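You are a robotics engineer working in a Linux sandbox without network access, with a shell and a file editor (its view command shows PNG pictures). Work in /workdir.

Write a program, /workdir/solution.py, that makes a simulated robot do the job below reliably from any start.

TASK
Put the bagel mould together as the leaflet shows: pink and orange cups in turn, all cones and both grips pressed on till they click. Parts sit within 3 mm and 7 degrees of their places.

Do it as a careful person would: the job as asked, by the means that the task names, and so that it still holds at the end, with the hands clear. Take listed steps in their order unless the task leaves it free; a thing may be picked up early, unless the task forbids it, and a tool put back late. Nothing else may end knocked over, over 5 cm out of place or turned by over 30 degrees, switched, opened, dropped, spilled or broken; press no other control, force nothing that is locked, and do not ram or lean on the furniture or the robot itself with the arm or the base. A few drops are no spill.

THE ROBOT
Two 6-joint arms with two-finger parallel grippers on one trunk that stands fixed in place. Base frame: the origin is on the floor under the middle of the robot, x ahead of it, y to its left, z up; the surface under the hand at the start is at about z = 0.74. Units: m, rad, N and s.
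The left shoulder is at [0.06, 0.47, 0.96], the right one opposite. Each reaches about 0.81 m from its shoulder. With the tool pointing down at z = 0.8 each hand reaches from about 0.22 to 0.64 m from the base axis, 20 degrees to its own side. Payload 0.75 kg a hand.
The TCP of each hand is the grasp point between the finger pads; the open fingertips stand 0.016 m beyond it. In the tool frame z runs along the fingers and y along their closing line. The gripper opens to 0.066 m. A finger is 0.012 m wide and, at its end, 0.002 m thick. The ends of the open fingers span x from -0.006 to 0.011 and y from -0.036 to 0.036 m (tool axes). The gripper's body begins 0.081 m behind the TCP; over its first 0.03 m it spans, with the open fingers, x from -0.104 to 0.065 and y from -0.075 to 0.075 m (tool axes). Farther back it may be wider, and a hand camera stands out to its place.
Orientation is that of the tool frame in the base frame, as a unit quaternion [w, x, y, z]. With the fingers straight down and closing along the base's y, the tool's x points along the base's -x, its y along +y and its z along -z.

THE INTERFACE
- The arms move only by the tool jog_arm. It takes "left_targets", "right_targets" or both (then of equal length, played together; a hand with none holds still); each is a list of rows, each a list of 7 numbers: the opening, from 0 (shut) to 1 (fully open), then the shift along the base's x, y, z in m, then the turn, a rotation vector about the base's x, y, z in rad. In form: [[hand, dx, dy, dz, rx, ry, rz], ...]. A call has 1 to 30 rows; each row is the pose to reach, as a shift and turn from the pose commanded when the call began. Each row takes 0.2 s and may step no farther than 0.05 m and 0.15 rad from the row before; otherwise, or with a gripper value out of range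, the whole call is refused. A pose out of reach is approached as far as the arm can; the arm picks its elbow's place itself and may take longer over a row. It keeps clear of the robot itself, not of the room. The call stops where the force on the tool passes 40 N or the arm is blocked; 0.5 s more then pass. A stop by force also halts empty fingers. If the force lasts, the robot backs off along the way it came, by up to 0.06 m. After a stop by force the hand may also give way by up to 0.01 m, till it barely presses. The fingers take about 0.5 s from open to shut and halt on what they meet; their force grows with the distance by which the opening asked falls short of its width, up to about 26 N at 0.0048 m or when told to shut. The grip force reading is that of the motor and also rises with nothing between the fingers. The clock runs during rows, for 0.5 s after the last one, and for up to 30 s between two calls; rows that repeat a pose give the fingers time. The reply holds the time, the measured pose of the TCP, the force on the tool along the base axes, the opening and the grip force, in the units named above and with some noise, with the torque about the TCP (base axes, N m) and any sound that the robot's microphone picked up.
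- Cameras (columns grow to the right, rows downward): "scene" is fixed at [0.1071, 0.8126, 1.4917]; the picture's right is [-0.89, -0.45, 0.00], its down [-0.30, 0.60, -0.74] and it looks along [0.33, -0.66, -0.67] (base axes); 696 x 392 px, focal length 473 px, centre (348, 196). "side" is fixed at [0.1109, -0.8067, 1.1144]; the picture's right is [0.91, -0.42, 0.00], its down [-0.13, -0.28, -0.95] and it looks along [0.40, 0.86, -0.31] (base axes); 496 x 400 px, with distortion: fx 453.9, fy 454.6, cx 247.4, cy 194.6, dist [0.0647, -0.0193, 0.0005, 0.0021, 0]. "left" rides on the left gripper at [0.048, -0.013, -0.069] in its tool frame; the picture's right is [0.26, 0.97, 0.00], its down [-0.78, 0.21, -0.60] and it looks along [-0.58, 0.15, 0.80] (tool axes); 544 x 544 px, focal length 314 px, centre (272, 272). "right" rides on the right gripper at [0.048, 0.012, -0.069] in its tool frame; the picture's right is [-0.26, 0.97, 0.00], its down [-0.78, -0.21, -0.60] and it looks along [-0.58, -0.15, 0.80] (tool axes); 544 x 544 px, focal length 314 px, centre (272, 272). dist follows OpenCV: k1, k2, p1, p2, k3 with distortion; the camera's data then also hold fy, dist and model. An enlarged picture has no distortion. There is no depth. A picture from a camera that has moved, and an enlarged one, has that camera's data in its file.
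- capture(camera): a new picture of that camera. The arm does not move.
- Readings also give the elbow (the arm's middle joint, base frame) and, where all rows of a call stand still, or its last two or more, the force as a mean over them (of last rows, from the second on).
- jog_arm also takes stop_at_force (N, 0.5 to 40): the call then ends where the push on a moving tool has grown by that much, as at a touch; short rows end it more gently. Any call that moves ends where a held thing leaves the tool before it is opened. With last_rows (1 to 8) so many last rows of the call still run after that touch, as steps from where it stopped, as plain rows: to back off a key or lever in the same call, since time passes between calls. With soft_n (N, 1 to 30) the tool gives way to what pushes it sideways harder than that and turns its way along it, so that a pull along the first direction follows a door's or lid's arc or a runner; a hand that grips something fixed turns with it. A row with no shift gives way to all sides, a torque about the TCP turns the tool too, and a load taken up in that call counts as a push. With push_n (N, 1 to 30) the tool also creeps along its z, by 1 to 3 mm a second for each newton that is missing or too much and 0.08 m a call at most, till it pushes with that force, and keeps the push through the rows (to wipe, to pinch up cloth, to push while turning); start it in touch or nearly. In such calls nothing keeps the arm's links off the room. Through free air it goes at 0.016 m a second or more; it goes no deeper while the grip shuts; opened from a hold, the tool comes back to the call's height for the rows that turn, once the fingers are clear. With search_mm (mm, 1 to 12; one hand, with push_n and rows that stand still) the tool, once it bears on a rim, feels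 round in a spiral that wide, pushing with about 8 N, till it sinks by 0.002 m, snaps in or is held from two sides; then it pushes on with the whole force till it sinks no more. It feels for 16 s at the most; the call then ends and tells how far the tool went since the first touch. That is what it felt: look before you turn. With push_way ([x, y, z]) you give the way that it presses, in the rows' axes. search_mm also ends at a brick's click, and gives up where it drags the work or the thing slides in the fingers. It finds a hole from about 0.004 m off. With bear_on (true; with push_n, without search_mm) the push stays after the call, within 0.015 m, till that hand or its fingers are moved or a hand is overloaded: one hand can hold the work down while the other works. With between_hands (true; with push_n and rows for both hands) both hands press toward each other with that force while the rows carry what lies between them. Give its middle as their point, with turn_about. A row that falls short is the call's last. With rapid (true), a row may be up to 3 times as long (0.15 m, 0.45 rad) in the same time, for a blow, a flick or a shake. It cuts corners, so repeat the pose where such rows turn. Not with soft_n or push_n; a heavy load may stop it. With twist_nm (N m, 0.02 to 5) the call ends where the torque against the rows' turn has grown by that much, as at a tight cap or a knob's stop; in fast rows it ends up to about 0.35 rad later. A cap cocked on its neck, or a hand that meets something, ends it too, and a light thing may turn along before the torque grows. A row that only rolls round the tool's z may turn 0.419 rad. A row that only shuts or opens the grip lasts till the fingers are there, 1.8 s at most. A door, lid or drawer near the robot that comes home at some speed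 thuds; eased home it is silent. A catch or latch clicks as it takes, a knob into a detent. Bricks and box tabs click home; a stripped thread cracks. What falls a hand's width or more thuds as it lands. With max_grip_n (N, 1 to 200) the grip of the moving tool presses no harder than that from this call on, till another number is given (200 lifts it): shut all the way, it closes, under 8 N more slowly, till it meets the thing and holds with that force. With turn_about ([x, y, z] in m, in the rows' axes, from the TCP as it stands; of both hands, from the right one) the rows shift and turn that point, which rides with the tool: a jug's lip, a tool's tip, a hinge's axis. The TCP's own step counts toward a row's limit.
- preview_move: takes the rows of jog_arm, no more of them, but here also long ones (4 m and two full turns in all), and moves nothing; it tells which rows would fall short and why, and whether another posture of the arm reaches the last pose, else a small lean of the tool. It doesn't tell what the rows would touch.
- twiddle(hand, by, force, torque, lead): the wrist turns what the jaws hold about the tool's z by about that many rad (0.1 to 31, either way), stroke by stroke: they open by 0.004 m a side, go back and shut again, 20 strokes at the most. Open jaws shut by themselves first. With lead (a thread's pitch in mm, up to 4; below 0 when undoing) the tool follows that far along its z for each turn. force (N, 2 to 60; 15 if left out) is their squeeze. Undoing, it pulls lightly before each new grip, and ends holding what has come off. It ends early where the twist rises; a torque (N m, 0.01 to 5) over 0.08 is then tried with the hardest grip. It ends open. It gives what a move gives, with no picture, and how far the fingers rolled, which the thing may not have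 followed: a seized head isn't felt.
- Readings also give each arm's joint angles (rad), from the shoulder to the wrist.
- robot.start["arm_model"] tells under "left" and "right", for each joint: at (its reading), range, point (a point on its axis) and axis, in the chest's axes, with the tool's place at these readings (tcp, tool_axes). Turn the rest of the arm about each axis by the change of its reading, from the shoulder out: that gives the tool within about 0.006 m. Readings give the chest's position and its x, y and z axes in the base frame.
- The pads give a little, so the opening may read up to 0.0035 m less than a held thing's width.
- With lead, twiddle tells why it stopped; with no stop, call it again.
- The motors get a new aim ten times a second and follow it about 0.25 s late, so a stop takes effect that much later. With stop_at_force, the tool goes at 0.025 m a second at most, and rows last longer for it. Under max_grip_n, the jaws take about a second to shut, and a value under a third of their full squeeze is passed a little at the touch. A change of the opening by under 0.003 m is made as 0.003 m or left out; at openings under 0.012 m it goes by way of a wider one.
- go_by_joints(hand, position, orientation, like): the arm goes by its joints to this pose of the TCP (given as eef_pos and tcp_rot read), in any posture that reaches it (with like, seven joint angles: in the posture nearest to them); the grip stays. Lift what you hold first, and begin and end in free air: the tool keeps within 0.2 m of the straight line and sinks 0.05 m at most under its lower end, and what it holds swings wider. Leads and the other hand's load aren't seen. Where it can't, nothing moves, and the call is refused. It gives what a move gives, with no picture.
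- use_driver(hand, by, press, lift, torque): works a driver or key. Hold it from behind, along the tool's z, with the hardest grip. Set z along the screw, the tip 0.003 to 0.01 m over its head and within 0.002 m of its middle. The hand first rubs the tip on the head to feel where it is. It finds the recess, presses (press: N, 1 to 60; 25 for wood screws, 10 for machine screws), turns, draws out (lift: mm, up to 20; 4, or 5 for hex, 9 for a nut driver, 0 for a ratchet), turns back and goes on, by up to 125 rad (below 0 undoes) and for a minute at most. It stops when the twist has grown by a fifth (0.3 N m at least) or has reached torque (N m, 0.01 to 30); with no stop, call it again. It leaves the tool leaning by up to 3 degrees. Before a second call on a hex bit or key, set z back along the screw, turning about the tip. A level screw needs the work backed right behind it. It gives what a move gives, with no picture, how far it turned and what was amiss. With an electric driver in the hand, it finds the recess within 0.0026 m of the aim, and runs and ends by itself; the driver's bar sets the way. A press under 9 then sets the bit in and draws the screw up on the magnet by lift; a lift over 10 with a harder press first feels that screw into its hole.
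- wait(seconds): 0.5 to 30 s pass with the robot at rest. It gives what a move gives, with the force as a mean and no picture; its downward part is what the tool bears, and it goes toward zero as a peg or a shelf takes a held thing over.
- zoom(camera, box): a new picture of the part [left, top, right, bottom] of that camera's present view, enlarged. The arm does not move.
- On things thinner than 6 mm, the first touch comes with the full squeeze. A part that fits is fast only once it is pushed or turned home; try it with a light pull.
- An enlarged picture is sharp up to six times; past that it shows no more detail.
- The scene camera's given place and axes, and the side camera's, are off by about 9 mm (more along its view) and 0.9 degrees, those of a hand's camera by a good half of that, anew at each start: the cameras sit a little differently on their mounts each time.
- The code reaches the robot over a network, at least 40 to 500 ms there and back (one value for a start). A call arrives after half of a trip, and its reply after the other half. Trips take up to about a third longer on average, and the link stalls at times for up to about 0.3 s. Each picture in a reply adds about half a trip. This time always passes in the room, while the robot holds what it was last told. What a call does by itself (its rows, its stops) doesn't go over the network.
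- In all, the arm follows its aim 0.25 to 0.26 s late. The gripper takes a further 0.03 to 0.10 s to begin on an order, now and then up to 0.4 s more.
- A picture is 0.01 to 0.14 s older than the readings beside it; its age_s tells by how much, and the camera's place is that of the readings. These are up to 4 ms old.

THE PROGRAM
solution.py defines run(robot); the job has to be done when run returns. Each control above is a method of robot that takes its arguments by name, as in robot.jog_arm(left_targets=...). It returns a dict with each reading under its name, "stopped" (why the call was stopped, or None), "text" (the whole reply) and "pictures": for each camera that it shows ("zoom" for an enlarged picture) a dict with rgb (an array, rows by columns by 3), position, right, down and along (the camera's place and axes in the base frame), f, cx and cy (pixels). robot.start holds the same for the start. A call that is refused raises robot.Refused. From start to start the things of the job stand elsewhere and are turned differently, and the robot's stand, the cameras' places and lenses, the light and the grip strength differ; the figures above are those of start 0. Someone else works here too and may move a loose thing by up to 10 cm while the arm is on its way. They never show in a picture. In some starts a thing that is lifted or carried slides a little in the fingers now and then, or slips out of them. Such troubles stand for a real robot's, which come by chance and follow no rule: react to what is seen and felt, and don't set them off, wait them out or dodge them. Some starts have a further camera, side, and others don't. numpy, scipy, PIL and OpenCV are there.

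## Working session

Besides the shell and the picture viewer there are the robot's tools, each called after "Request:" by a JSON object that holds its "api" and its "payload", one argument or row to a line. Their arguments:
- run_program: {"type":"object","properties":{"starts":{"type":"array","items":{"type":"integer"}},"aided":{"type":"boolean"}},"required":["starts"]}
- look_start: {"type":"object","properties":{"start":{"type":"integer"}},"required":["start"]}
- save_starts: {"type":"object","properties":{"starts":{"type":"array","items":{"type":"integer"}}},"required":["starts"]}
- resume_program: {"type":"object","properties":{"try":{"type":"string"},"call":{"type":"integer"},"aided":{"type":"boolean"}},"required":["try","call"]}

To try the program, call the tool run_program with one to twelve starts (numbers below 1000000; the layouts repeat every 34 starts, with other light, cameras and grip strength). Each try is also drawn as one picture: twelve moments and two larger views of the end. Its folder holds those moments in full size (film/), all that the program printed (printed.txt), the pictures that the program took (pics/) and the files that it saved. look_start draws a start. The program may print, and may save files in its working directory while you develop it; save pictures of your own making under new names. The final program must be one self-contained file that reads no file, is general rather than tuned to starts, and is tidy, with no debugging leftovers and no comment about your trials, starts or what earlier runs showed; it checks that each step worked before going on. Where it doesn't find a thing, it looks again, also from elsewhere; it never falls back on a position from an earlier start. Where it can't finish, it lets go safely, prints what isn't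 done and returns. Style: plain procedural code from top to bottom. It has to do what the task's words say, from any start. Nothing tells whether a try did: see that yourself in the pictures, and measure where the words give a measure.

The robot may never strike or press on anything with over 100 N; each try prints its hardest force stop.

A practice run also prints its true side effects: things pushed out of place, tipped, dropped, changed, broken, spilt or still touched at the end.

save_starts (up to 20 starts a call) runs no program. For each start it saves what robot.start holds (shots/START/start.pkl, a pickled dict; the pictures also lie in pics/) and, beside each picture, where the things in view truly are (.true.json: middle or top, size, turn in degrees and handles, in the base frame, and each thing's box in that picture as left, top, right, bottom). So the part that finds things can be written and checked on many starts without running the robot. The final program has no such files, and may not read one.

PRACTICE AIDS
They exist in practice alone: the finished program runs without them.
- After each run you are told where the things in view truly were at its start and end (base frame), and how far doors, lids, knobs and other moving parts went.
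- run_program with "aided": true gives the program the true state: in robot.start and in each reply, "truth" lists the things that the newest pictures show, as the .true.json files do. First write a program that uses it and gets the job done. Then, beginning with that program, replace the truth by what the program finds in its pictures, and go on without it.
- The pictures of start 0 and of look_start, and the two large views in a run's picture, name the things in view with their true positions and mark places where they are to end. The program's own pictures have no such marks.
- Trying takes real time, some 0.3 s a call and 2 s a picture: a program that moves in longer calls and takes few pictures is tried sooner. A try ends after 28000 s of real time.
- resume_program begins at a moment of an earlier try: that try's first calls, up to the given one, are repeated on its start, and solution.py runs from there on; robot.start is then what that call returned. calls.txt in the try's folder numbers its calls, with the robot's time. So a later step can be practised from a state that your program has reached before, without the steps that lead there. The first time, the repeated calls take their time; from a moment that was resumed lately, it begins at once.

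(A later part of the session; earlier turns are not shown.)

```bash
cd /workdir/dev; cat p1_arm.py
```

```text
"""Puts the bagel mould together as the leaflet shows: pink cups, orange cups, cones, grips.

Both arms are first calibrated with their own cameras against the fingers and the mould's frame.
Every part is then measured close up before it is taken, and again in the fingers before it is set.
"""
import cv2
import numpy as np
from scipy import ndimage
from scipy.spatial.transform import Rotation

TABLE = 0.74
UP = np.array([0.0, 0.0, 1.0])
SIDE = {"left": -1.0, "right": 1.0}
OTHER = {"left": "right", "right": "left"}

# The arm: link lengths, the joint ranges that are used, and each joint's dead band and stiffness.
UPPER_ARM, ELBOW_OFFSET, FOREARM, HAND = 0.30594, 0.1974, 0.300, 0.1998
JOINT_LOW = np.array([-1.2, -1.0, 0.60, -2.5, 0.25, -2.93])
JOINT_HIGH = np.array([1.9, 1.195, 2.70, 2.5, 2.0, 2.93])
DEAD_BAND = np.array([0.003, 0.020, 0.005, 0.002, 0.003, 0.002])
STIFFNESS = np.array([200.0, 290.0, 315.0, 60.0, 90.0, 30.0])

# The hand, in its tool frame: the middle of the fingertips and the camera's nominal mount.
FULL_GAP = 0.066
TIP = np.array([0.0027, 0.0, 0.0168])
MOUNT_PLACE = {hand: np.array([0.0477, 0.0126 * s, -0.070]) for hand, s in SIDE.items()}
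MOUNT_AXES = {hand: Rotation.from_matrix([[-0.256 * s, -0.7757, -0.5769],
                                          [0.9667, -0.2051 * s, -0.1532 * s],
                                          [0.0, -0.5969, 0.8023]]).as_matrix() for hand, s in SIDE.items()}

link = {}
arms = {}
world = {}


# ---------------------------------------------------------------- geometry

def length(v):
    return np.linalg.norm(v, axis=-1)


def wrap(angle):
    return (angle + np.pi) % (2 * np.pi) - np.pi


def turn(vector):
    return cv2.Rodrigues(np.array(vector, float))[0]


def turn_of(matrix):
    return Rotation.from_matrix(matrix).as_rotvec()


def about_z(angle):
    c, s = np.cos(angle), np.sin(angle)
    return np.array([[c, -s, 0.0], [s, c, 0.0], [0.0, 0.0, 1.0]])


def about_y(angle):
    c, s = np.cos(angle), np.sin(angle)
    return np.array([[c, 0.0, s], [0.0, 1.0, 0.0], [-s, 0.0, c]])


def bearing(v):
    return np.arctan2(v[1], v[0])


def tool_axes(heading, lean):
    """Closing line level, camera side toward heading; with lean > 0 the fingers point that way too."""
    return about_z(heading + np.pi) @ about_y(np.pi + lean)


def solve(misses, start, guess, spread, softness, rounds=3):
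    """Robust least squares; guess and spread are what is known beforehand."""
    x, spread = np.array(start, float), np.array(spread, float)
    for _ in range(rounds):
        miss = misses(x)
        slope = np.array([misses(x + step) - miss for step in np.diag(1e-4 * spread)]) / 1e-4
        weighted = slope / (1 + (miss / softness) ** 2)
        x -= spread * np.linalg.solve(weighted @ slope.T + np.eye(len(x)), weighted @ miss + (x - guess) / spread)
    return x


# ---------------------------------------------------------------- kinematics

def shoulder(hand):
    return np.array([0.06, -0.47 * SIDE[hand], 0.96])


def forward(hand, q):
    s = SIDE[hand]
    waist = about_z(s * q[0])
    fore = waist @ about_y(q[1] + q[2])
    axes = fore @ about_z(s * q[3]) @ about_y(q[4]) @ about_z(s * q[5])
    elbow = shoulder(hand) + UPPER_ARM * waist @ about_y(q[1] + ELBOW_OFFSET)[:, 2]
    return elbow + FOREARM * fore[:, 2] + HAND * axes[:, 2], axes


def inverse(hand, place, axes):
    """Joint angles with the elbow up and the wrist bent down, or None out of reach."""
    s = SIDE[hand]
    wrist = place - HAND * axes[:, 2] - shoulder(hand)
    reach = np.sqrt(wrist @ wrist)
    if not 0.1 < reach < UPPER_ARM + FOREARM:
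        return None
    bend = np.arccos((reach ** 2 - UPPER_ARM ** 2 - FOREARM ** 2) / (2 * UPPER_ARM * FOREARM))
    lift = np.arccos(wrist[2] / reach) - np.arctan2(FOREARM * np.sin(bend), UPPER_ARM + FOREARM * np.cos(bend))
    rest = (about_z(bearing(wrist)) @ about_y(lift + bend)).T @ axes
    return np.array([s * bearing(wrist), lift - ELBOW_OFFSET, bend + ELBOW_OFFSET, s * bearing(rest[:, 2]),
                     np.arccos(max(-1.0, min(1.0, rest[2, 2]))), s * np.arctan2(rest[2, 1], -rest[2, 0])])


def pose_miss(pose, goal):
    return np.r_[goal[0] - pose[0], turn_of(goal[1] @ pose[1].T)]


def jacobian(hand, q):
    pose = forward(hand, q)
    return np.array([pose_miss(pose, forward(hand, q + step)) for step in 1e-5 * np.eye(6)]).T / 1e-5


def tool_pose(hand, q=None):
    """Where the tool truly is at these readings, by the calibration."""
    arm = arms[hand]
    place, axes = forward(hand, (arm["q"] if q is None else q) + arm["offsets"])
    return place + arm["base"], axes


def joints_for(hand, place, axes, slack=0.0):
    """The readings at which the tool truly has this pose, or None outside the joint ranges."""
    arm = arms[hand]
    q = inverse(hand, place - arm["base"], axes)
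    if q is None:
        return None
    q = q - arm["offsets"]
    return q if (q > JOINT_LOW - slack).all() and (q < JOINT_HIGH + slack).all() else None


# ---------------------------------------------------------------- moving

def take_readings(reply):
    for hand, arm in arms.items():
        arm["q"] = np.delete(np.array(reply[hand + "_joint angles"], float), 2)
        arm["gap"] = reply[hand + "_finger_gap"]


def jog(hand, rows, **options):
    """Sends rows with the present opening. False if they were refused, stopped or out of reach."""
    arm, robot = arms[hand], link["robot"]
    rows = [[min(1.0, arm["opening"] / FULL_GAP)] + [float(v) for v in row] for row in rows]
    try:
        reply = robot.jog_arm(**{hand + "_targets": rows}, **options)
    except robot.Refused:
        return False
    take_readings(reply)
    arm["sounds"] += " " + (reply.get("heard") or "")
    return not reply["stopped"] and "out of reach" not in reply["text"]


def set_gap(hand, gap, **options):
    """Opens or shuts the fingers, and gives them time to get there."""
    arms[hand]["opening"] = float(gap)
    jog(hand, [np.zeros(6)], **options)
    jog(hand, [np.zeros(6)])


def commanded(hand, aim):
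    """The pose to command so that the joints, sagging under the arm's weight, pull toward aim."""
    upper, fore = UPPER_ARM * np.sin(aim[1] + ELBOW_OFFSET), FOREARM * np.sin(aim[1] + aim[2])
    return forward(hand, aim - np.array([0.0, 0.061 * upper + 0.036 * fore, 0.033 * fore, 0.0, 0.0, 0.0]))


def steps(hand, start, end, pace=1.0):
    """Aims on the straight line in joint space, each a row's length from the last."""
    poses = [commanded(hand, aim) for aim in np.linspace(start, end, 7)]
    moves = np.array([pose_miss(a, b) for a, b in zip(poses, poses[1:])])
    rows = 6 * max(length(moves[:, :3]).max() / 0.044, length(moves[:, 3:]).max() / 0.125)
    return list(np.linspace(start, end, int(rows / pace) + 2)[1:])


def play(hand, aims):
    """Sends aims as rows. False if the arm was stopped."""
    arm = arms[hand]
    for batch in np.array_split(aims, len(aims) // 23 + 1):
        origin = commanded(hand, arm["aim"])
        if not jog(hand, [pose_miss(origin, commanded(hand, aim)) for aim in batch]):
            arm["aim"] = arm["q"]
            return False
        arm["aim"] = batch[-1]
    return True


def drive(hand, waypoints, pace=1.0):
    """Follows straight lines in joint space, leading each joint by its dead band. False if it was stopped."""
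    arm = arms[hand]
    here, aims = arm["q"], [arm["aim"]]
    for goal in waypoints:
        lead = np.clip((goal - here) / 0.003, -1, 1) * DEAD_BAND
        lead[1] = np.sign(goal[1] - here[1]) * DEAD_BAND[1] if abs(goal[1] - here[1]) > 3e-4 else 0.0
        if len(aims) == 1 and abs(here + lead - aims[0]).max() > 0.01:
            aims += steps(hand, aims[-1], here + lead)
        aims += steps(hand, aims[-1], goal + lead, pace)
        before, here = here, goal
    if abs(aims[-1] - aims[-2]).max() > 0.03:
        aims.insert(-1, 0.2 * aims[-2] + 0.8 * aims[-1])
    if not play(hand, aims[1:] + aims[-1:]):
        return False
    moved = (arm["q"] - before) * np.sign(lead) > 0.002
    arm["aim"] = arm["q"] + np.where(moved, lead, np.clip(arm["aim"] - arm["q"], -DEAD_BAND, DEAD_BAND))
    return True


def settle(hand, pose, within, point=TIP, way=UP):
    """Brings a point of the tool onto the line that runs this way through its goal, sparing the stiff shoulder."""
    arm = arms[hand]
    weight = np.array([1.0, 1.0, 0.2, 0.03, 0.03, 0.03])

    def miss_at(q):
        place, axes = tool_pose(hand, q)
        miss = pose_miss((place + axes @ point, axes), (pose[0] + pose[1] @ point, pose[1]))
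        miss[:2] -= way[:2] * miss[2] / way[2]
        return miss * weight

    for _ in range(4):
        miss = miss_at(arm["q"])
        note("settle", miss / weight * 1000)
        if length(miss[:3]) < within and length(miss[3:]) < 0.001:
            break
        rows = np.array([miss - miss_at(arm["q"] + step) for step in 1e-5 * np.eye(6)]).T / 1e-5
        damping = np.array([0.02, 0.03, 0.05, 0.02, 0.02, 0.01])
        for _ in range(2):
            step = np.linalg.solve(rows.T @ rows + np.diag(damping ** 2), rows.T @ miss)
            damping[1] = 30.0 if -0.008 < step[1] < 0.001 else damping[1]
        if not drive(hand, [arm["q"] + 0.85 * step]):
            return False
    return length(miss_at(arm["q"])[:3]) < 2.5 * within


def reach(hand, poses, pace=0.6):
    """Moves through nearby tool poses."""
    waypoints = [joints_for(hand, *pose, slack=0.12) for pose in poses]
    return not any(q is None for q in waypoints) and drive(hand, waypoints, pace)


def lean_on(hand, newtons):
    """Adds a push straight down, by asking each joint for its share of the torque."""
    arm = arms[hand]
    place, axes = tool_pose(hand)
    torques = jacobian(hand, arm["q"]).T @ np.r_[-newtons * UP, np.cross(axes @ TIP, -newtons * UP)]
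    return play(hand, [arm["aim"] + share * torques / STIFFNESS for share in (0.5, 1.0, 1.0)])
```

```bash
cd /workdir/dev; cat p5_job.py
```

```text
# ---------------------------------------------------------------- handling parts

SQUEEZE = {"cup": 8.0, "cone": 200.0, "grip": 200.0, "frame": 200.0}
ENTRY = {"cup": 0.006, "cone": 0.0085, "grip": 0.009}


def lifted(pose, height):
    return pose[0] + height * UP, pose[1]


def above(hand, pose):
    return tool_pose(hand)[0][2] - pose[0][2]


def hover(hand, pose):
    """Goes to the place above a tool pose and takes a picture there."""
    q = joints_for(hand, *lifted(pose, HOVER), slack=0.15)
    return take_view(hand) if q is not None and travel(hand, q) else None


def lower(hand, pose):
    """Comes down to a tool pose. False if the hand stays above it."""
    for _ in range(2):
        if not reach(hand, [pose], 0.5):
            return False
        if above(hand, pose) < 0.003:
            return True
    return False


def rise(hand):
    pose = tool_pose(hand)
    if not reach(hand, [lifted(pose, HOVER / 3), lifted(pose, HOVER)]) and above(hand, pose) < HOVER / 2:
        drive(hand, [arms[hand]["q"] - [0, HOVER / 0.5, 0, 0, 0, 0]], 0.6)


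def still_held(hand):
    arm = arms[hand]
    if arm["held"] is not None and arm["gap"] < 0.004:
        note("LOST", arm["gap"], tool_pose(hand)[0] * 1000)
        arm["held"], world["changed at"] = None, np.r_[tool_pose(hand)[0][:2], TABLE]
    return arm["held"] is not None


def pinch(grasp):
    """Comes down around a thing and shuts the fingers. If they do not hold it, they open and rise again."""
    hand, style, pose = grasp["hand"], grasp["style"], grasp["pose"]
    if reach(hand, [lifted(pose, 0.017)]) and settle(hand, lifted(pose, 0.017), 0.001) and lower(hand, pose):
        note("down", pose_miss(tool_pose(hand), pose) * 1000, force(hand))
        set_gap(hand, 0.0, max_grip_n=SQUEEZE[SHAPE[grasp["part"]["kind"]]])
        note("gap", arms[hand]["gap"] * 1000)
        if 0.72 * style["width"] - 0.002 < arms[hand]["gap"] < style["width"] + 0.003 + 0.015 * abs(style["skew"]):
            return True
        set_gap(hand, style["gap"])
    note("PINCH FAILED", pose_miss(tool_pose(hand), pose) * 1000, force(hand))
    rise(hand)
    return False


def take(grasp):
    """Looks closely at a part and picks it up. False if it is not as expected, or not in the fingers."""
    hand, part, style = grasp["hand"], grasp["part"], grasp["style"]
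    arm, before = arms[hand], dict(part)
    arm["opening"] = style["gap"]
    part["failures"].append((hand, style["name"]))
    view = hover(hand, grasp["pose"])
    if view is None:
        return False
    note_parts(view, part)
    if part["view"] != view["number"]:
        note("NOT SEEN")
        forget(part)
        world["changed at"] = middle(part)
        return False
    note("seen", (middle(part) - middle(before)) * 1000, part["merit"])
    alike = [dict(other, headings=[heading]) for other in styles(part) if other["name"] == style["name"]
             for heading in other["headings"] if abs(wrap(heading - grasp["heading"])) < 0.25]
    maps = height_maps(all_but(part))
    grasp = cheapest(best_grasp(hand, part, other, maps, 0.02) for other in alike)
    if not possible(grasp) or part["kind"] != before["kind"] or part["pose"][1][:, 2] @ before["pose"][1][:, 2] < 0.9:
        note("CHANGED")
        return False
    if not pinch(grasp):
        part["merit"] = 0.4
        return False
    forget(part)
    offset = (grasp["pose"][0] - tool_pose(hand)[0]) @ grasp["pose"][1] * [1, 0, 1]
    arm["held"], arm["hold"], arm["grasp"] = part, (grasp["hold"][0] + offset, grasp["hold"][1]), grasp
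    rise(hand)
    return still_held(hand)


def let_go(hand):
    """Opens the fingers a little and leaves upward. Returns the part, with the pose in which it was left."""
    arm = arms[hand]
    part, arm["held"] = arm["held"], None
    part.update(pose=carried(tool_pose(hand), arm["hold"]), merit=0.7)
    set_gap(hand, release_gap(arm["grasp"]))
    rise(hand)
    return part


def held_grasp(hand):
    return dict(arms[hand]["grasp"], hold=arms[hand]["hold"])


def put_down(hand, way):
    """Sets the held part on the table as planned, or else on another free place."""
    arm, part, tried = arms[hand], arms[hand]["held"], []
    track_hold(take_view(hand))
    for _ in range(8):
        grasp, maps, room = held_grasp(hand), height_maps(all_but()), elbow_room(part)
        spots = free_spots(part, [hand], tool_pose(hand)[0])
        choices = [(spot, table_poses(grasp, spot, stand)) for stand in (True, False) for spot in spots]
        if way["spot"] is not None:
            choices.insert(0, (way["spot"], table_poses(grasp, way["spot"], True) if way["stand"] and part["kind"] != "grip" else [way["goal"]]))
        settings = (dict(best_setting(grasp, poses, maps), spot=spot) for spot, poses in choices
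                    if height_under(room, spot) > 0.01 and all(length(spot - other) > 0.02 for other in tried))
        setting = next(filter(possible, settings), None)
        if setting is None:
            break
        tried.append(setting["spot"])
        view = hover(hand, holding(arm["hold"], setting["pose"]))
        if not still_held(hand):
            return
        if view is None:
            continue
        track_hold(view)
        note_parts(view)
        pose = holding(arm["hold"], setting["pose"])
        clear = height_under(elbow_room(part), setting["spot"]) > 0.005 and ease(hand, pose, release_gap(grasp), height_maps(all_but()), 0.05) < np.inf
        down = clear and reach(hand, [lifted(pose, 0.008)]) and lower(hand, lifted(pose, -0.001))
        note("put", clear, down, pose_miss(tool_pose(hand), pose) * 1000, force(hand))
        if not still_held(hand):
            return
        if down:
            let_go(hand)
            part["pose"] = resting(SHAPE[part["kind"]], setting["spot"], np.eye(3)) if upright(part) and part["kind"] != "grip" else part["pose"]
            part["failures"] = part["failures"] if way["spot"] is None else []
            world["parts"].append(part)
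            return
        rise(hand)
    set_down_anyhow(hand)


def set_down_anyhow(hand):
    """Lowers the hand over a free place until it or its load is on the table, and lets go."""
    note("ANYHOW")
    arm = arms[hand]
    spot = (free_spots(arm["held"], [hand], tool_pose(hand)[0]) + [tool_pose(hand)[0]])[0]
    axes = tool_axes(bearing(spot - shoulder(hand)), 0.25)
    pose = np.r_[spot[:2], TABLE - (moving_points(hand) @ axes[2]).min()], axes
    if hover(hand, pose):
        lower(hand, pose)
    let_go(hand)
    world["changed at"] = np.r_[spot[:2], TABLE]


# ---------------------------------------------------------------- mounting

def clicked(hand):
    return any(word in arms[hand]["sounds"] for word in ("snap", "click"))


def sight_seat(view, seat):
    """Measures the seat close up. False if it is not as expected."""
    found = track_frame(view, seat_pose(seat)[0])
    return track_cup(view, seat) if seat["kind"] == "cone" else found


def seated(hand, seat, spin):
    """The tool pose that has the held part in its seat, turned by spin in the frame."""
    return holding(arms[hand]["hold"], (seat_pose(seat)[0], world["frame"]["pose"][1] @ spin))


def run_up(hand, entry):
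    """The pose from which the shoulder alone brings the tool down to the entry, and the way that the held part comes."""
    q, point = joints_for(hand, *entry, slack=0.2), arms[hand]["hold"][0]
    if q is None:
        return lifted(entry, 0.006), UP
    start = tool_pose(hand, q - [0, 0.006 / length((entry[0] - shoulder(hand))[:2]), 0, 0, 0, 0])
    return start, start[0] - entry[0] + (start[1] - entry[1]) @ point


def thread(hand, seat, spin, aside):
    """Lines the held part up just above its seat and lowers it in. False if it catches."""
    arm, entry = arms[hand], ENTRY[SHAPE[seat["kind"]]]
    if not reach(hand, [run_up(hand, lifted(seated(hand, seat, spin), entry + 0.001))[0]]) or not still_held(hand):
        return False
    view = take_view(hand)
    if not track_hold(view) or not sight_seat(view, seat):
        return False
    goal = seated(hand, seat, spin)
    start, way = run_up(hand, (goal[0] + entry * UP + aside, goal[1]))
    if not settle(hand, start, 0.0006, arm["hold"][0], way):
        return False
    for _ in range(2):
        drop = above(hand, goal) - entry + 0.0045
        if drop > 0.0015:
            drive(hand, [arm["q"] + [0, drop / length((goal[0] - shoulder(hand))[:2]), 0, 0, 0, 0]], 0.2)
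            note("in", pose_miss(tool_pose(hand), goal) * 1000, force(hand), clicked(hand))
    if above(hand, goal) > entry - 0.002:
        return False
    reach(hand, [goal], 0.3)
    note("on", pose_miss(tool_pose(hand), goal) * 1000, force(hand), clicked(hand))
    return above(hand, goal) < (0.003 if SHAPE[seat["kind"]] == "cup" else 0.006)


def press_home(hand):
    """Presses harder and harder until the part clicks."""
    for _ in range(7):
        if clicked(hand) or not lean_on(hand, 5.0):
            break
        note("press", force(hand), clicked(hand))
    return clicked(hand)


def mount(hand, seat):
    """Brings the held part to its seat and, but for a cup, presses it on till it clicks."""
    arm = arms[hand]
    for approach in range(3):
        setting = best_setting(held_grasp(hand), seat_poses(seat), seat_maps(seat), 0.02) if seat_is_ready(seat) else NO_WAY
        if not possible(setting):
            return
        spin = world["frame"]["pose"][1].T @ setting["pose"][1]
        view = hover(hand, seated(hand, seat, spin))
        if not still_held(hand) or view is None or not track_hold(view):
            return
        if not sight_seat(view, seat):
            inspect()
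            continue
        if ease(hand, seated(hand, seat, spin), release_gap(arm["grasp"]), seat_maps(seat), 0.05) == np.inf:
            continue
        for attempt in range(3):
            arm["sounds"] = ""
            aside = 0.0006 * approach * about_z(2.1 * attempt + approach)[:, 0]
            entered = thread(hand, seat, spin, aside)
            if not still_held(hand):
                return
            if clicked(hand) or entered and (SHAPE[seat["kind"]] == "cup" or press_home(hand)):
                drive(hand, [arm["q"] - [0, 0.0002, 0, 0, 0, 0]])
                seat["part"] = dict(let_go(hand), pose=seat_pose(seat))
                view = take_view(hand)
                track_frame(view, seat_pose(seat)[0])
                if sits_well(view, seat) is False:
                    inspect()
                return
        rise(hand)


# ---------------------------------------------------------------- keeping track

def get_ready(robot):
    link["robot"] = robot
    world.update({"parts": [], "seats": [], "frame": {"kind": "frame", "pose": (np.array([0.5, 0.0, TABLE + PLATE]), np.eye(3))},
                  "room": ROBOT_STAND, "reserved": np.zeros(GRID.shape[:2], np.uint8), "changed at": None})
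    for hand in SIDE:
        arms[hand] = {"offsets": np.zeros(6), "base": np.zeros(3), "camera": (MOUNT_PLACE[hand], MOUNT_AXES[hand]),
                      "opening": FULL_GAP, "held": None, "sounds": ""}
    take_readings(robot.start)
    for arm in arms.values():
        arm["aim"] = arm["q"]


def calibrate():
    """Surveys the table and calibrates both arms against the frame. False if the pictures do not agree."""
    views, closer, sightings = [], [], []
    for hand in ("right", "left"):
        own = list(overviews(hand))
        if len(own) < 2 or calibrate_camera(own) < 0.4:
            return False
        views += own
    for view in views:
        sighted = spot_frame(view, 0.55)
        if sighted is not None:
            sightings.append((view, sighted))
            world["frame"]["pose"] = level_pose(carried(camera_pose(view), sighted))
    if not sightings:
        return False
    note("calibration", calibrate_arms(sightings))
    map_room(views)
    for hand in ("left", "right"):
        closer += frame_views(hand, 4)
    for view in closer:
        sighted = sight_frame(view, world["frame"]["pose"], 0.38) or spot_frame(view, 0.55)
        sightings += [] if sighted is None else [(view, sighted)]
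    misses = calibrate_arms(sightings)
    note("calibration", misses, len(closer), world["frame"]["pose"][0] * 1000)
    if (misses > 10).sum() > 1 or any(sum(view["hand"] == hand for view, _ in sightings) < 3 for hand in SIDE):
        return False
    map_room(views)
    for view in views + closer:
        note_parts(view)
    return True


def lay_out_seats():
    """The seats in the leaflet's order; the row nearer the robot is pink, orange, pink."""
    axes = world["frame"]["pose"][1]
    holes = sorted(HOLES, key=lambda hole: -(axes @ hole)[0])
    cups = [{"kind": "pink" if ((axes @ (hole * [0, 1, 0]))[0] < 0) == (hole[0] != 0) else "orange", "place": hole - FLANGE * UP,
             "axes": np.eye(3)} for hole in holes]
    cones = [{"kind": "cone", "place": cup["place"] + CUP_FLOOR * UP, "axes": np.eye(3), "cup": cup} for cup in cups]
    grips = [{"kind": "grip", "place": rib, "axes": about_z(np.pi / 2)} for rib in RIBS]
    world["seats"] = sorted(cups, key=lambda cup: cup["kind"] != "pink") + cones + grips
    for seat in world["seats"]:
        seat.update(part=None, tries=0)


def seat_is_ready(seat):
    return seat["part"] is None and (seat["kind"] != "cone" or seat["cup"]["part"] is not None)


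def open_seats():
    return [seat for seat in chosen_seats() if seat_is_ready(seat) and seat["tries"] < 12]


def loose_parts(*kinds):
    """The surest of the known loose parts, no more of a kind than can be left."""
    parts = sorted(world["parts"], key=lambda part: -part["merit"])
    return [part for kind in kinds for part in [part for part in parts if part["kind"] == kind][:missing().count(kind)]]


def missing():
    return [seat["kind"] for seat in world["seats"] if seat["part"] is None]


def all_known():
    return sum(part["merit"] > 0.35 for part in loose_parts(*KINDS)) == len(missing())


def search(point):
    """Looks for missing parts, first around this place."""
    note("SEARCH", point * 1000)
    for view in looks_at(point):
        if length(point - world["frame"]["pose"][0]) < 0.25:
            note_frame(view)
        note_parts(view)
        if all_known():
            return


def inspect():
    """Finds the frame again and looks at all that was mounted. A seat that never shows its part counts as empty."""
    note("INSPECT")
    doubted = [(seat, []) for seat in world["seats"] if seat["part"] is not None]
    for view in looks_at(world["frame"]["pose"][0]):
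        if note_frame(view):
            doubted = [(seat, verdicts + [sits_well(view, seat)]) for seat, verdicts in doubted]
            doubted = [(seat, verdicts) for seat, verdicts in doubted if True not in verdicts]
            if all(verdicts.count(False) >= 3 for _, verdicts in doubted):
                break
    for seat, verdicts in doubted:
        if verdicts.count(False) >= 2:
            note("EMPTY", seat["kind"])
            seat["part"], world["changed at"] = None, seat_pose(seat)[0]


# ---------------------------------------------------------------- the job

def carry_out(way, seat=None):
    """Takes a part, and mounts it or sets it down elsewhere."""
    note("PLAN", way["part"]["kind"], way["hand"], middle(way["part"])[:2] * 1000, str(way["style"]["name"]), way["cost"],
         *(("mount", seat_pose(seat)[0][:2] * 1000) if way["spot"] is None else ("stand" if way["stand"] else "lay", way["spot"][:2] * 1000)))
    if take(way) and way["spot"] is None:
        mount(way["hand"], seat)
    if still_held(way["hand"]):
        put_down(way["hand"], way)
    point, world["changed at"] = world["changed at"], None
    if point is not None and not all_known():
        search(point)


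def drag_frame(way):
    """Pinches the frame and slides it over the table to its new place."""
    hand = way["hand"]
    note("DRAG", hand, pose_miss(world["frame"]["pose"], way["goal"]) * 1000, way["style"]["lean"], way["cost"])
    arms[hand]["opening"] = way["style"]["gap"]
    view = hover(hand, way["pose"])
    if view and track_frame(view, way["part"]["pose"][0]) and pinch(dict(way, pose=holding(way["hold"], world["frame"]["pose"]))):
        hold = seen_from(tool_pose(hand), world["frame"]["pose"])
        reach(hand, [lifted(holding(hold, pose), 0.001) for pose in frame_path(way["goal"])[1:]], 0.3)
        note("dragged", pose_miss(carried(tool_pose(hand), hold), way["goal"]) * 1000, force(hand))
        shift_frame(level_pose(carried(tool_pose(hand), hold)))
        set_gap(hand, way["style"]["gap"])
        rise(hand)
    inspect()


def make_room(limit):
    """Fetches the parts that the filled mould would put out of reach, and slides the frame to where all seats can be reached."""
    for _ in range(12):
        parts = loose_parts(*KINDS)
        hemmed = [part for part in parts if hindrance(world["frame"]["pose"], part) > 6]
        drag = NO_WAY if within_reach(world["frame"]["pose"], limit) and not hemmed else plan_drag(hemmed)
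        path = frame_path(drag["goal"]) if possible(drag) else []
        swept = tops_of([{"kind": "frame", "pose": pose} for pose in path], 0.006)
        in_way = [part for part in parts if ((tops_of([part], 0.002) > TABLE) & (swept > TABLE)).any()]
        later = mould_at(drag.get("goal", world["frame"]["pose"]))
        world["reserved"] = (np.maximum(cv2.dilate(swept, disc(0.02)), tops_of(later, 0.02)) > TABLE).astype(np.uint8)
        maps = height_maps(later)
        awkward = in_way + [part for part in parts if cheapest(grasps(part, maps))["cost"] > 3.0 and part.get("moves", 0) < 3]
        way = next(filter(possible, map(plan_aside, awkward)), None) or next(filter(possible, map(plan_unblocking, awkward)), None)
        if way is not None:
            way["part"]["moves"] = way["part"].get("moves", 0) + 1
            carry_out(way)
        elif path:
            drag_frame(drag)
            limit += 0.3
        else:
            break
    world["reserved"][:] = 0


def work_toward(seat):
    """Does the next step for a seat or, where there is none, removes what hinders."""
    seat["tries"] += 1
    parts = loose_parts(seat["kind"])
    way = plan_step(seat, parts)
    if not possible(way):
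        way = next(filter(possible, map(plan_unblocking, parts)), NO_WAY)
    if possible(way):
        carry_out(way, seat)
        world["reserved"][:] = 0
        return
    note("NO WAY", seat["kind"], len(parts))
    seat["tries"] += 2
    for part in parts:
        forget(part)
    search(middle(parts[0]) if parts else world["frame"]["pose"][0])
    make_room(2.0)


def run(robot):
    get_ready(robot)
    if not any(calibrate() for _ in range(3)):
        print("Not done: the mould's frame was not found, so nothing was mounted.")
        return
    lay_out_seats()
    if not all_known():
        search(world["frame"]["pose"][0])
    make_room(0.9)
    for _ in range(150):
        if not open_seats():
            inspect()
        if not open_seats():
            break
        work_toward(open_seats()[0])
    for hand in SIDE:
        park(hand)
    print("Not done: these seats are empty: " + ", ".join(missing()) if missing() else "The mould is complete.")
```

```bash
cd /workdir/dev; cat p2_see.py
```

```text
# ---------------------------------------------------------------- shapes

def lathe(*rings):
    angles = np.linspace(0, 2 * np.pi, 40, endpoint=False)
    return np.vstack([np.c_[r * np.cos(angles), r * np.sin(angles), np.full(40, z)] for r, z in rings])


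def slab(half_x, half_y, corner, *heights):
    """A rounded rectangle at these heights."""
    return np.vstack([ring + np.sign(ring) * [half_x - corner, half_y - corner, 0.0]
                      for ring in (lathe((corner, z))[1::2] for z in heights)])


# The frame's origin is the middle of the plate's top; a part's is the middle of its underside.
PLATE = 0.016
HOLES = [np.array([0.0836 * i, 0.0418 * j, 0.0]) for i in (-1, 0, 1) for j in (-1, 1)]
HOLE_RADIUS = 0.0295
RIBS = [np.array([0.1476 * i, 0.0, 0.0]) for i in (-1, 1)]
FLANGE, CUP_HEIGHT, CUP_FLOOR, CONE_HEIGHT, GRIP_HEIGHT = 0.0138, 0.0285, 0.003, 0.035, 0.0142
SOLIDS = {
    "cup": [lathe((0.0321, FLANGE), (0.0324, FLANGE + 0.0013), (0.0321, FLANGE + 0.0026)),
            lathe((0.029, FLANGE), (0.029, CUP_HEIGHT - 0.0008), (0.0284, CUP_HEIGHT)),
            lathe((0.02, 0.0), (0.026, 0.0034), (0.0288, 0.0084), (0.0288, FLANGE))],
    "cone": [lathe((0.0102, 0.0), (0.0107, 0.0006), (0.0079, 0.007)), lathe((0.0082, 0.005), (0.0067, 0.02)),
             lathe((0.0069, 0.018), (0.0067, 0.032), (0.0054, 0.034), (0.002, CONE_HEIGHT))],
    "grip": [np.vstack([slab(0.030, 0.010, 0.0028, 0.0, 0.012), slab(0.0274, 0.0074, 0.0028, GRIP_HEIGHT)])],
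    "frame": [slab(0.1336, 0.0918, 0.004, 0.0, -PLATE), slab(0.1596, 0.038, 0.004, 0.0, -0.004)]
             + [slab(0.002, 0.022, 0.001, 0.0, 0.01) + rib for rib in RIBS],
}
CUP_TOP = SOLIDS["cup"][:2]
SHAPE = {"pink": "cup", "orange": "cup", "cone": "cone", "grip": "grip", "frame": "frame"}
KINDS = ("pink", "orange", "cone", "grip")
MIDDLE = {"cup": 0.016, "cone": 0.0155, "grip": 0.007}
LYING = about_y(np.radians(96.5))


def solids(thing):
    return SOLIDS[SHAPE[thing["kind"]]]


def middle(part):
    return part["pose"][0] + MIDDLE[SHAPE[part["kind"]]] * part["pose"][1][:, 2]


def resting(shape, spot, axes, level=TABLE):
    """The pose in which a part with these axes rests on a level, its middle over the spot."""
    lowest = min((piece @ axes[2]).min() for piece in SOLIDS[shape])
    return np.r_[spot[:2] - MIDDLE[shape] * axes[:2, 2], level - lowest], axes


def frame_lines(pose):
    """The plate's edges as a camera sees them: short lines that have the plate on their left."""
    def facing(lines):
        sight, out = -pose[0] @ pose[1] - lines.mean(1), np.cross(lines[:, 1] - lines[:, 0], UP)
        return (sight * out).sum(1) / length(out) / length(sight)

    circle = lathe((HOLE_RADIUS, 0.0))[::-1]
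    holes = np.vstack([np.stack([circle, np.roll(circle, -1, axis=0)], 1) + hole for hole in HOLES])
    holes[facing(holes) > 0, :, 2] = -0.003
    lines = [holes]
    for a, b, count, skirt in (((-0.125, -0.0918), (0.125, -0.0918), 50, True), ((0.1336, -0.085), (0.1336, -0.045), 12, True),
                               ((0.137, -0.0395), (0.154, -0.0354), 12, False), ((0.1597, -0.029), (0.1597, 0.029), 30, False),
                               ((0.154, 0.0354), (0.137, 0.0395), 12, False), ((0.1336, 0.045), (0.1336, 0.085), 12, True)):
        row = np.linspace((*a, 0.0), (*b, 0.0), count + 1)
        both = np.vstack([np.stack([row[:-1], row[1:]], 1) * sign for sign in (1, -1)])
        lines.append(both[facing(both) < 0.04] if skirt else both)
    return np.vstack(lines)


def finger_lines(gap):
    """The edges that outline both fingertips in the hand's camera."""
    lines = []
    for a, b, count in (((0.0096, 0.0125, -0.024), (0.005, 0.001, 0.0), 12), ((0.005, 0.0, 0.0), (-0.005, 0.0, 0.0), 8),
                        ((-0.005, 0.0, 0.0), (-0.0172, 0.0033, -0.036), 12)):
        row = np.linspace(a, b, count + 3)[1:-1] + TIP + [0.0, gap / 2, 0.0]
        lines += [np.stack([row[:-1], row[1:]], 1), np.stack([row[1:], row[:-1]], 1) * [1, -1, 1]]
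    return np.vstack(lines)


def finger_solids(gap):
    corners = np.array([(x, y, z) for z, xs, ys in ((0.0, (-0.005, 0.005), (0.0, 0.002)),
                                                    (-0.06, (-0.026, 0.017), (0.005, 0.031)),
                                                    (-0.085, (-0.034, 0.02), (0.007, 0.031))) for x in xs for y in ys])
    return [(corners + TIP + [0.0, gap / 2, 0.0]) * [1, s, 1] for s in (1, -1)]


# ---------------------------------------------------------------- pictures

def take_view(hand):
    return as_view(hand, link["robot"].capture(camera=hand)["pictures"][hand])


def as_view(hand, picture):
    """A picture with the joint readings at its moment, as the camera's given pose tells them."""
    arm = arms[hand]
    axes = Rotation.from_matrix(np.array([picture[k] for k in ("right", "down", "along")]).T).as_matrix() @ MOUNT_AXES[hand].T
    weight = np.repeat([4.0, 1.0], 3)
    miss = pose_miss(forward(hand, arm["q"]), (np.array(picture["position"]) - axes @ MOUNT_PLACE[hand], axes)) * weight
    rows = jacobian(hand, arm["q"]) * weight[:, None]
    q = arm["q"] + np.linalg.solve(rows.T @ rows + 0.3 * np.eye(6), rows.T @ miss)
    link["views"] = link.get("views", 0) + 1
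    return {"hand": hand, "q": q, "gap": arm["gap"], "rgb": np.array(picture["rgb"]), "f": picture["f"],
            "centre": np.array([picture["cx"], picture["cy"]]) - 0.5, "number": link["views"], "features": {}}


def camera_pose(view):
    arm = arms[view["hand"]]
    place, axes = tool_pose(view["hand"], view["q"])
    return place + axes @ arm["camera"][0], axes @ arm["camera"][1]


def seen_from(camera, pose):
    """A pose in the axes of another."""
    return (pose[0] - camera[0]) @ camera[1], camera[1].T @ pose[1]


def carried(carrier, pose):
    """The reverse of seen_from."""
    return carrier[0] + carrier[1] @ pose[0], carrier[1] @ pose[1]


def pixels(view, pose, points):
    """Where points of a thing show whose pose is given in the camera's axes."""
    local = points @ pose[1].T + pose[0]
    return view["centre"] + view["f"] * local[..., :2] / np.maximum(local[..., 2:], 0.004)


def base_pixels(view, points):
    return pixels(view, seen_from(camera_pose(view), (np.zeros(3), np.eye(3))), points)


def on_level(view, spots, height):
    """The points at this height that show at these pixels."""
    place, axes = camera_pose(view)
    rays = np.c_[(np.reshape(spots, (-1, 2)) - view["centre"]) / view["f"], np.ones(np.size(spots) // 2)] @ axes.T
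    return place + rays * (height - place[2]) / np.minimum(rays[:, 2:], -0.02)


def paint(mask, view, pose, pieces, margin):
    for piece in pieces:
        if (piece @ pose[1][2] + pose[0][2]).max() > 0.004:
            hull = cv2.convexHull(np.round(pixels(view, pose, piece)).astype(np.int32))
            cv2.fillConvexPoly(mask, hull, 1)
            cv2.polylines(mask, [hull], True, 1, 2 * margin)
    return mask


def finger_mask(view, margin=4):
    pose = seen_from(arms[view["hand"]]["camera"], (np.zeros(3), np.eye(3)))
    return paint(np.zeros(view["rgb"].shape[:2], np.uint8), view, pose, finger_solids(view["gap"]), margin)


def things_mask(view, things, margin=4):
    """The fingers and these things, as they should show."""
    mask, camera = finger_mask(view), camera_pose(view)
    for thing in things:
        paint(mask, view, seen_from(camera, thing["pose"]), solids(thing), margin)
    return mask


def feature(view, name):
    if name not in view["features"]:
        view["features"][name] = highlight(view["rgb"], name)
    return view["features"][name]


def highlight(rgb, name):
    """A picture in which the named thing or tint is brighter than what lies around it."""
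    rgb = cv2.GaussianBlur(rgb.astype(np.float32), (0, 0), 0.8)
    r, g, b = cv2.split(rgb)
    total = r + g + b + 30
    if name == "frame":
        return np.log(r + b + 20) * 1.5
    if name == "cone":
        return np.log(np.maximum(np.minimum(g, b) - 0.7 * abs(r - g), 0) + 40) * 2
    if name in ("cup", "grip"):
        return (r - g if name == "cup" else (g + b) / 2 - r) / 40
    if name in ("red", "teal"):
        return (r - g if name == "red" else (g + b) / 2 - r) / total
    dark = np.median(rgb[total < np.percentile(total, 8)], axis=0) + 0.1
    tint = length(rgb - (total[..., None] - 30) * dark / dark.sum()) / (total + 30)
    return -np.minimum(tint / 0.03 + np.maximum(total - 360, 0) / 150, 1.3)


def sample(image, spots, outside=0.0):
    flat = cv2.remap(image, spots.reshape(len(spots), -1, 2).astype(np.float32), None, cv2.INTER_LINEAR, borderValue=outside)
    return flat.reshape(spots.shape[:-1] + image.shape[2:])


# ---------------------------------------------------------------- fitting outlines

def silhouette(view, pose, pieces, most=120):
    """The outline of a union of convex pieces, as short lines."""
    spots = [pixels(view, pose, piece).astype(np.float32) for piece in pieces]
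    hulls = [cv2.convexHull(spot, clockwise=True, returnPoints=False).ravel() for spot in spots]
    lines = []
    for i, (piece, spot, hull) in enumerate(zip(pieces, spots, hulls)):
        loop = np.r_[hull, hull[0]]
        run = np.r_[0.0, np.cumsum(length(np.diff(spot[loop], axis=0)))]
        marks = np.linspace(0.0, run[-1], int(np.clip(run[-1] / 4, 24, most)))
        row = np.array([np.interp(marks, run, column) for column in piece[loop].T]).T
        outer = [all(cv2.pointPolygonTest(spots[j][hulls[j]], (float(u), float(v)), True) < 0.2 for j in range(len(pieces)) if j != i)
                 for u, v in pixels(view, pose, (row[1:] + row[:-1]) / 2)]
        lines.append(np.stack([row[:-1], row[1:]], 1)[outer])
    return np.vstack(lines)


def line_normals(view, pose, lines):
    ends = pixels(view, pose, lines)
    along = ends[:, 1] - ends[:, 0]
    return ends.mean(1), along[:, ::-1] * [-1, 1] / (length(along)[:, None] + 1e-9)


def match_edges(view, image, hidden, pose, lines, span):
    """For each line in sight, the steepest fall of the image across it."""
    spots, normals = line_normals(view, pose, lines)
    sight = sample(hidden.astype(np.float32), spots, 1.0) == 0
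    sight &= (spots > 3).all(1) & (spots < np.array(hidden.shape[::-1]) - 4).all(1)
    if not sight.any():
        return {"points": np.zeros((0, 3)), "edges": np.zeros((0, 2)), "normals": np.zeros((0, 2)), "sight": sight}
    spots, normals = spots[sight], normals[sight]
    offsets = np.arange(-span - 2, span + 2.1, 0.5)
    across = spots[:, None] + normals[:, None] * offsets[:, None]
    fall = -ndimage.gaussian_filter1d(sample(image, np.clip(across, 0, np.array(hidden.shape[::-1]) - 1)), 1.3, axis=1, order=1)
    best, each = fall[:, 4:-4].argmax(1) + 4, np.arange(len(spots))
    a, b, c = fall[each, best - 1], fall[each, best], fall[each, best + 1]
    shift = offsets[best] + 0.5 * np.clip((a - c) / np.minimum(2 * (a - 2 * b + c), -1e-9), -1, 1)
    edges = spots + normals * shift[:, None]
    clear = (b > 0.02) & (sample(hidden.astype(np.float32), edges, 1.0) == 0)
    return {"points": lines[sight].mean(1)[clear], "edges": edges[clear], "normals": normals[clear], "sight": sight}


def edge_misses(view, pose, match):
    return ((pixels(view, pose, match["points"]) - match["edges"]) * match["normals"]).sum(1)


def fit_outline(view, layers, pose_of, spread, spans, start=None):
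    """Fits a pose to edges. Each layer is an image, what is hidden in it, and the lines that should show at a pose."""
    guess = np.zeros(6)
    x = np.array(guess if start is None else start, float)
    for span in spans:
        matches = [match_edges(view, image, hidden, pose_of(x), lines_at(pose_of(x)), span) for image, hidden, lines_at in layers]
        match = {key: np.concatenate([each[key] for each in matches]) for key in matches[0]}
        if len(match["points"]) < 8:
            return {"x": x, "share": 0.0, "sight": 0.0, "count": 0}
        noise = max(1.5, span / 3)
        x = solve(lambda y: edge_misses(view, pose_of(y), match) / noise, x, guess, spread, max(0.5, span / 5) / noise)
    count = np.exp(-(edge_misses(view, pose_of(x), match) / 1.2) ** 2).sum()
    return {"x": x, "share": count / match["sight"].sum(), "sight": match["sight"].mean(), "count": count}


def nudged(pose, x):
    return pose[0] + x[:3], turn(x[3:]) @ pose[1]


# ---------------------------------------------------------------- the table from above

CELL = 0.002
GRID = np.stack(np.meshgrid(np.arange(0.1, 1.1, CELL), np.arange(-0.9, 0.9, CELL), [0.0]), -1)[:, :, 0]
ROBOT_STAND = np.where(GRID[..., 0] < 0.215, 0.84, TABLE).astype(np.float32)


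def cell_of(points):
    return (points[..., :2] - GRID[0, 0, :2]) / CELL


def from_above(view, image, height, margin=4):
    """The image on the level grid; zero where it shows nothing."""
    return sample(np.where(finger_mask(view, margin), 0, image).astype(np.float32), base_pixels(view, GRID + height * UP))


def greenness(rgb):
    return rgb @ np.array([-1.0, 2.0, -1.0]) / (rgb.sum(-1) + 30)


def table_colour(view):
    """The usual colour of the table in this picture."""
    spots = np.mgrid[4:view["rgb"].shape[0]:8, 4:view["rgb"].shape[1]:8].reshape(2, -1)
    places = on_level(view, spots[::-1].T, TABLE)
    colours = cv2.blur(view["rgb"], (5, 5))[tuple(spots)].astype(float)
    usable = (finger_mask(view, 20)[tuple(spots)] == 0) & (colours[:, 1] < 1.5 * colours[:, 0])
    usable &= (abs(places[:, 0] - 0.5) < 0.3) & (abs(places[:, 1]) < 0.65)
    green = np.where(usable, greenness(colours), 0.0)
    return np.median(colours[green >= 0.5 * np.percentile(green, 98.5)], axis=0)


def over_table(view, name):
    """By how much each pixel exceeds the table in a feature."""
    return feature(view, name) - highlight(table_colour(view)[None, None], name)[0, 0]


def coloured(view):
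    """Where cups and grips show, with a margin."""
    return cv2.dilate(((feature(view, "red") > 0.067) | (feature(view, "teal") > 0.17)).astype(np.uint8), np.ones((7, 7)))


def frame_stencil(yaw):
    grid = np.stack(np.meshgrid(*[np.arange(-48, 49) * 2 * CELL] * 2, [0.0]), -1)[:, :, 0] @ about_z(yaw)
    x, y = abs(grid[..., 0]), abs(grid[..., 1])
    plate = ((x < 0.134) & (y < 0.092)) | ((x < 0.16) & (y < 0.036))
    holes = np.any([length(grid - hole) < HOLE_RADIUS for hole in HOLES], axis=0)
    return (np.where(plate & ~holes, 1.0, np.where(holes, -1.2, -0.6)) * ((x < 0.17) & (y < 0.115))).astype(np.float32)


def spot_frame(view, sight):
    """The frame's pose in the camera's axes, sought all over a picture; None if it does not show."""
    bright = np.where(feature(view, "red") > 0.055, -1.0, np.clip((over_table(view, "frame") - 0.4) * 5, -1, 1))
    plan = from_above(view, bright, TABLE + PLATE, 20)[::2, ::2].copy()
    finds = [(cv2.minMaxLoc(cv2.matchTemplate(plan, frame_stencil(yaw), cv2.TM_CCORR)), yaw) for yaw in np.radians(np.arange(0, 180, 4))]
    for _ in range(2):
        (_, _, _, (column, row)), yaw = max(finds, key=lambda find: find[0][1])
        sighted = sight_frame(view, (GRID[2 * (row + 48), 2 * (column + 48)] + (TABLE + PLATE) * UP, about_z(yaw)), sight)
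        if sighted is not None:
            return sighted
        finds = [find for find in finds if abs(np.sin(find[1] - yaw)) > 0.5]
    return None


def sight_frame(view, pose, sight):
    """The frame's pose in the camera's axes, by its outline alone; None if it does not fit."""
    rough = seen_from(camera_pose(view), pose)
    lines = frame_lines(rough)
    fit = fit_outline(view, [(feature(view, "frame"), finger_mask(view, 8) | coloured(view), lambda _: lines)], lambda x: nudged(rough, x),
                      [0.03, 0.03, 0.03, 0.1, 0.1, 0.1], (20, 14, 9, 6, 4, 3, 2))
    return nudged(rough, fit["x"]) if fit["share"] > 0.72 and fit["sight"] > sight else None


def level_pose(pose):
    """A frame pose laid flat on the table."""
    return np.r_[pose[0][:2], TABLE + PLATE], about_z(bearing(pose[1][:, 0]))


# ---------------------------------------------------------------- calibration

def calibrate_camera(views):
    """Finds how the camera sits on the hand from where the fingertips show."""
    hand = views[0]["hand"]
    mount, tool = (MOUNT_PLACE[hand], MOUNT_AXES[hand]), (np.zeros(3), np.eye(3))
    images, lines = [feature(view, "fingers") for view in views], finger_lines(views[0]["gap"])
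    normals = line_normals(views[0], seen_from(mount, tool), lines)[1]
    shifts = np.stack(np.meshgrid(*[np.arange(-0.015, 0.0151, 0.0015)] * 3), -1).reshape(-1, 3)
    spots = pixels(views[0], seen_from(mount, tool), lines.mean(1) - shifts[:, None])
    image = np.mean(images, axis=0)
    contrast = (sample(image, spots - 4 * normals) - sample(image, spots + 4 * normals)).mean(1)
    fit = fit_outline(views[0], [(image, np.zeros(image.shape), lambda _: lines)], lambda x: seen_from(nudged(mount, x), tool),
                      [0.01, 0.01, 0.01, 0.012, 0.012, 0.012], (8, 5, 3, 2), np.r_[shifts[contrast.argmax()], 0, 0, 0])
    arms[hand]["mount"], arms[hand]["camera"] = nudged(mount, fit["x"]), nudged(mount, fit["x"])
    return fit["share"]


def calibrate_arms(sightings):
    """Fits each arm's joint offsets, and the frame's pose, to (view, frame in camera) pairs. Returns the worst miss."""
    place, axes = world["frame"]["pose"]

    def misses(x):
        world["frame"]["pose"] = nudged((place, axes), np.r_[x[:2], 0, 0, 0, x[2]])
        for arm, y in zip(arms.values(), x[3:].reshape(2, 15)):
            arm["offsets"], arm["base"], arm["camera"] = y[:6], y[6:9], nudged(arm["mount"], y[9:])
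        rows = []
        for view, sighted in sightings:
            camera = camera_pose(view)
            expected = seen_from(camera, world["frame"]["pose"])
            if expected[1][:, 0] @ sighted[1][:, 0] < 0:
                expected = expected[0], expected[1] @ about_z(np.pi)
            rows.append(pose_miss(expected, sighted) / np.repeat([0.0004 + 0.001 * sighted[0][2], 0.005], 3))
        return np.concatenate(rows)

    spread = np.r_[0.1, 0.1, 0.3, np.tile([0.02, 0.012, 0.012, 0.06, 0.06, 0.06] + [0.003] * 3 + [0.0004] * 3 + [0.006] * 3, 2)]
    guess = np.r_[0, 0, 0, np.tile(np.r_[np.zeros(8), 0.003, np.zeros(6)], 2)]
    x = solve(misses, solve(misses, guess, guess, spread, 1000.0), guess, spread, 2.5)
    return abs(misses(x)).reshape(-1, 6).max(1)
```

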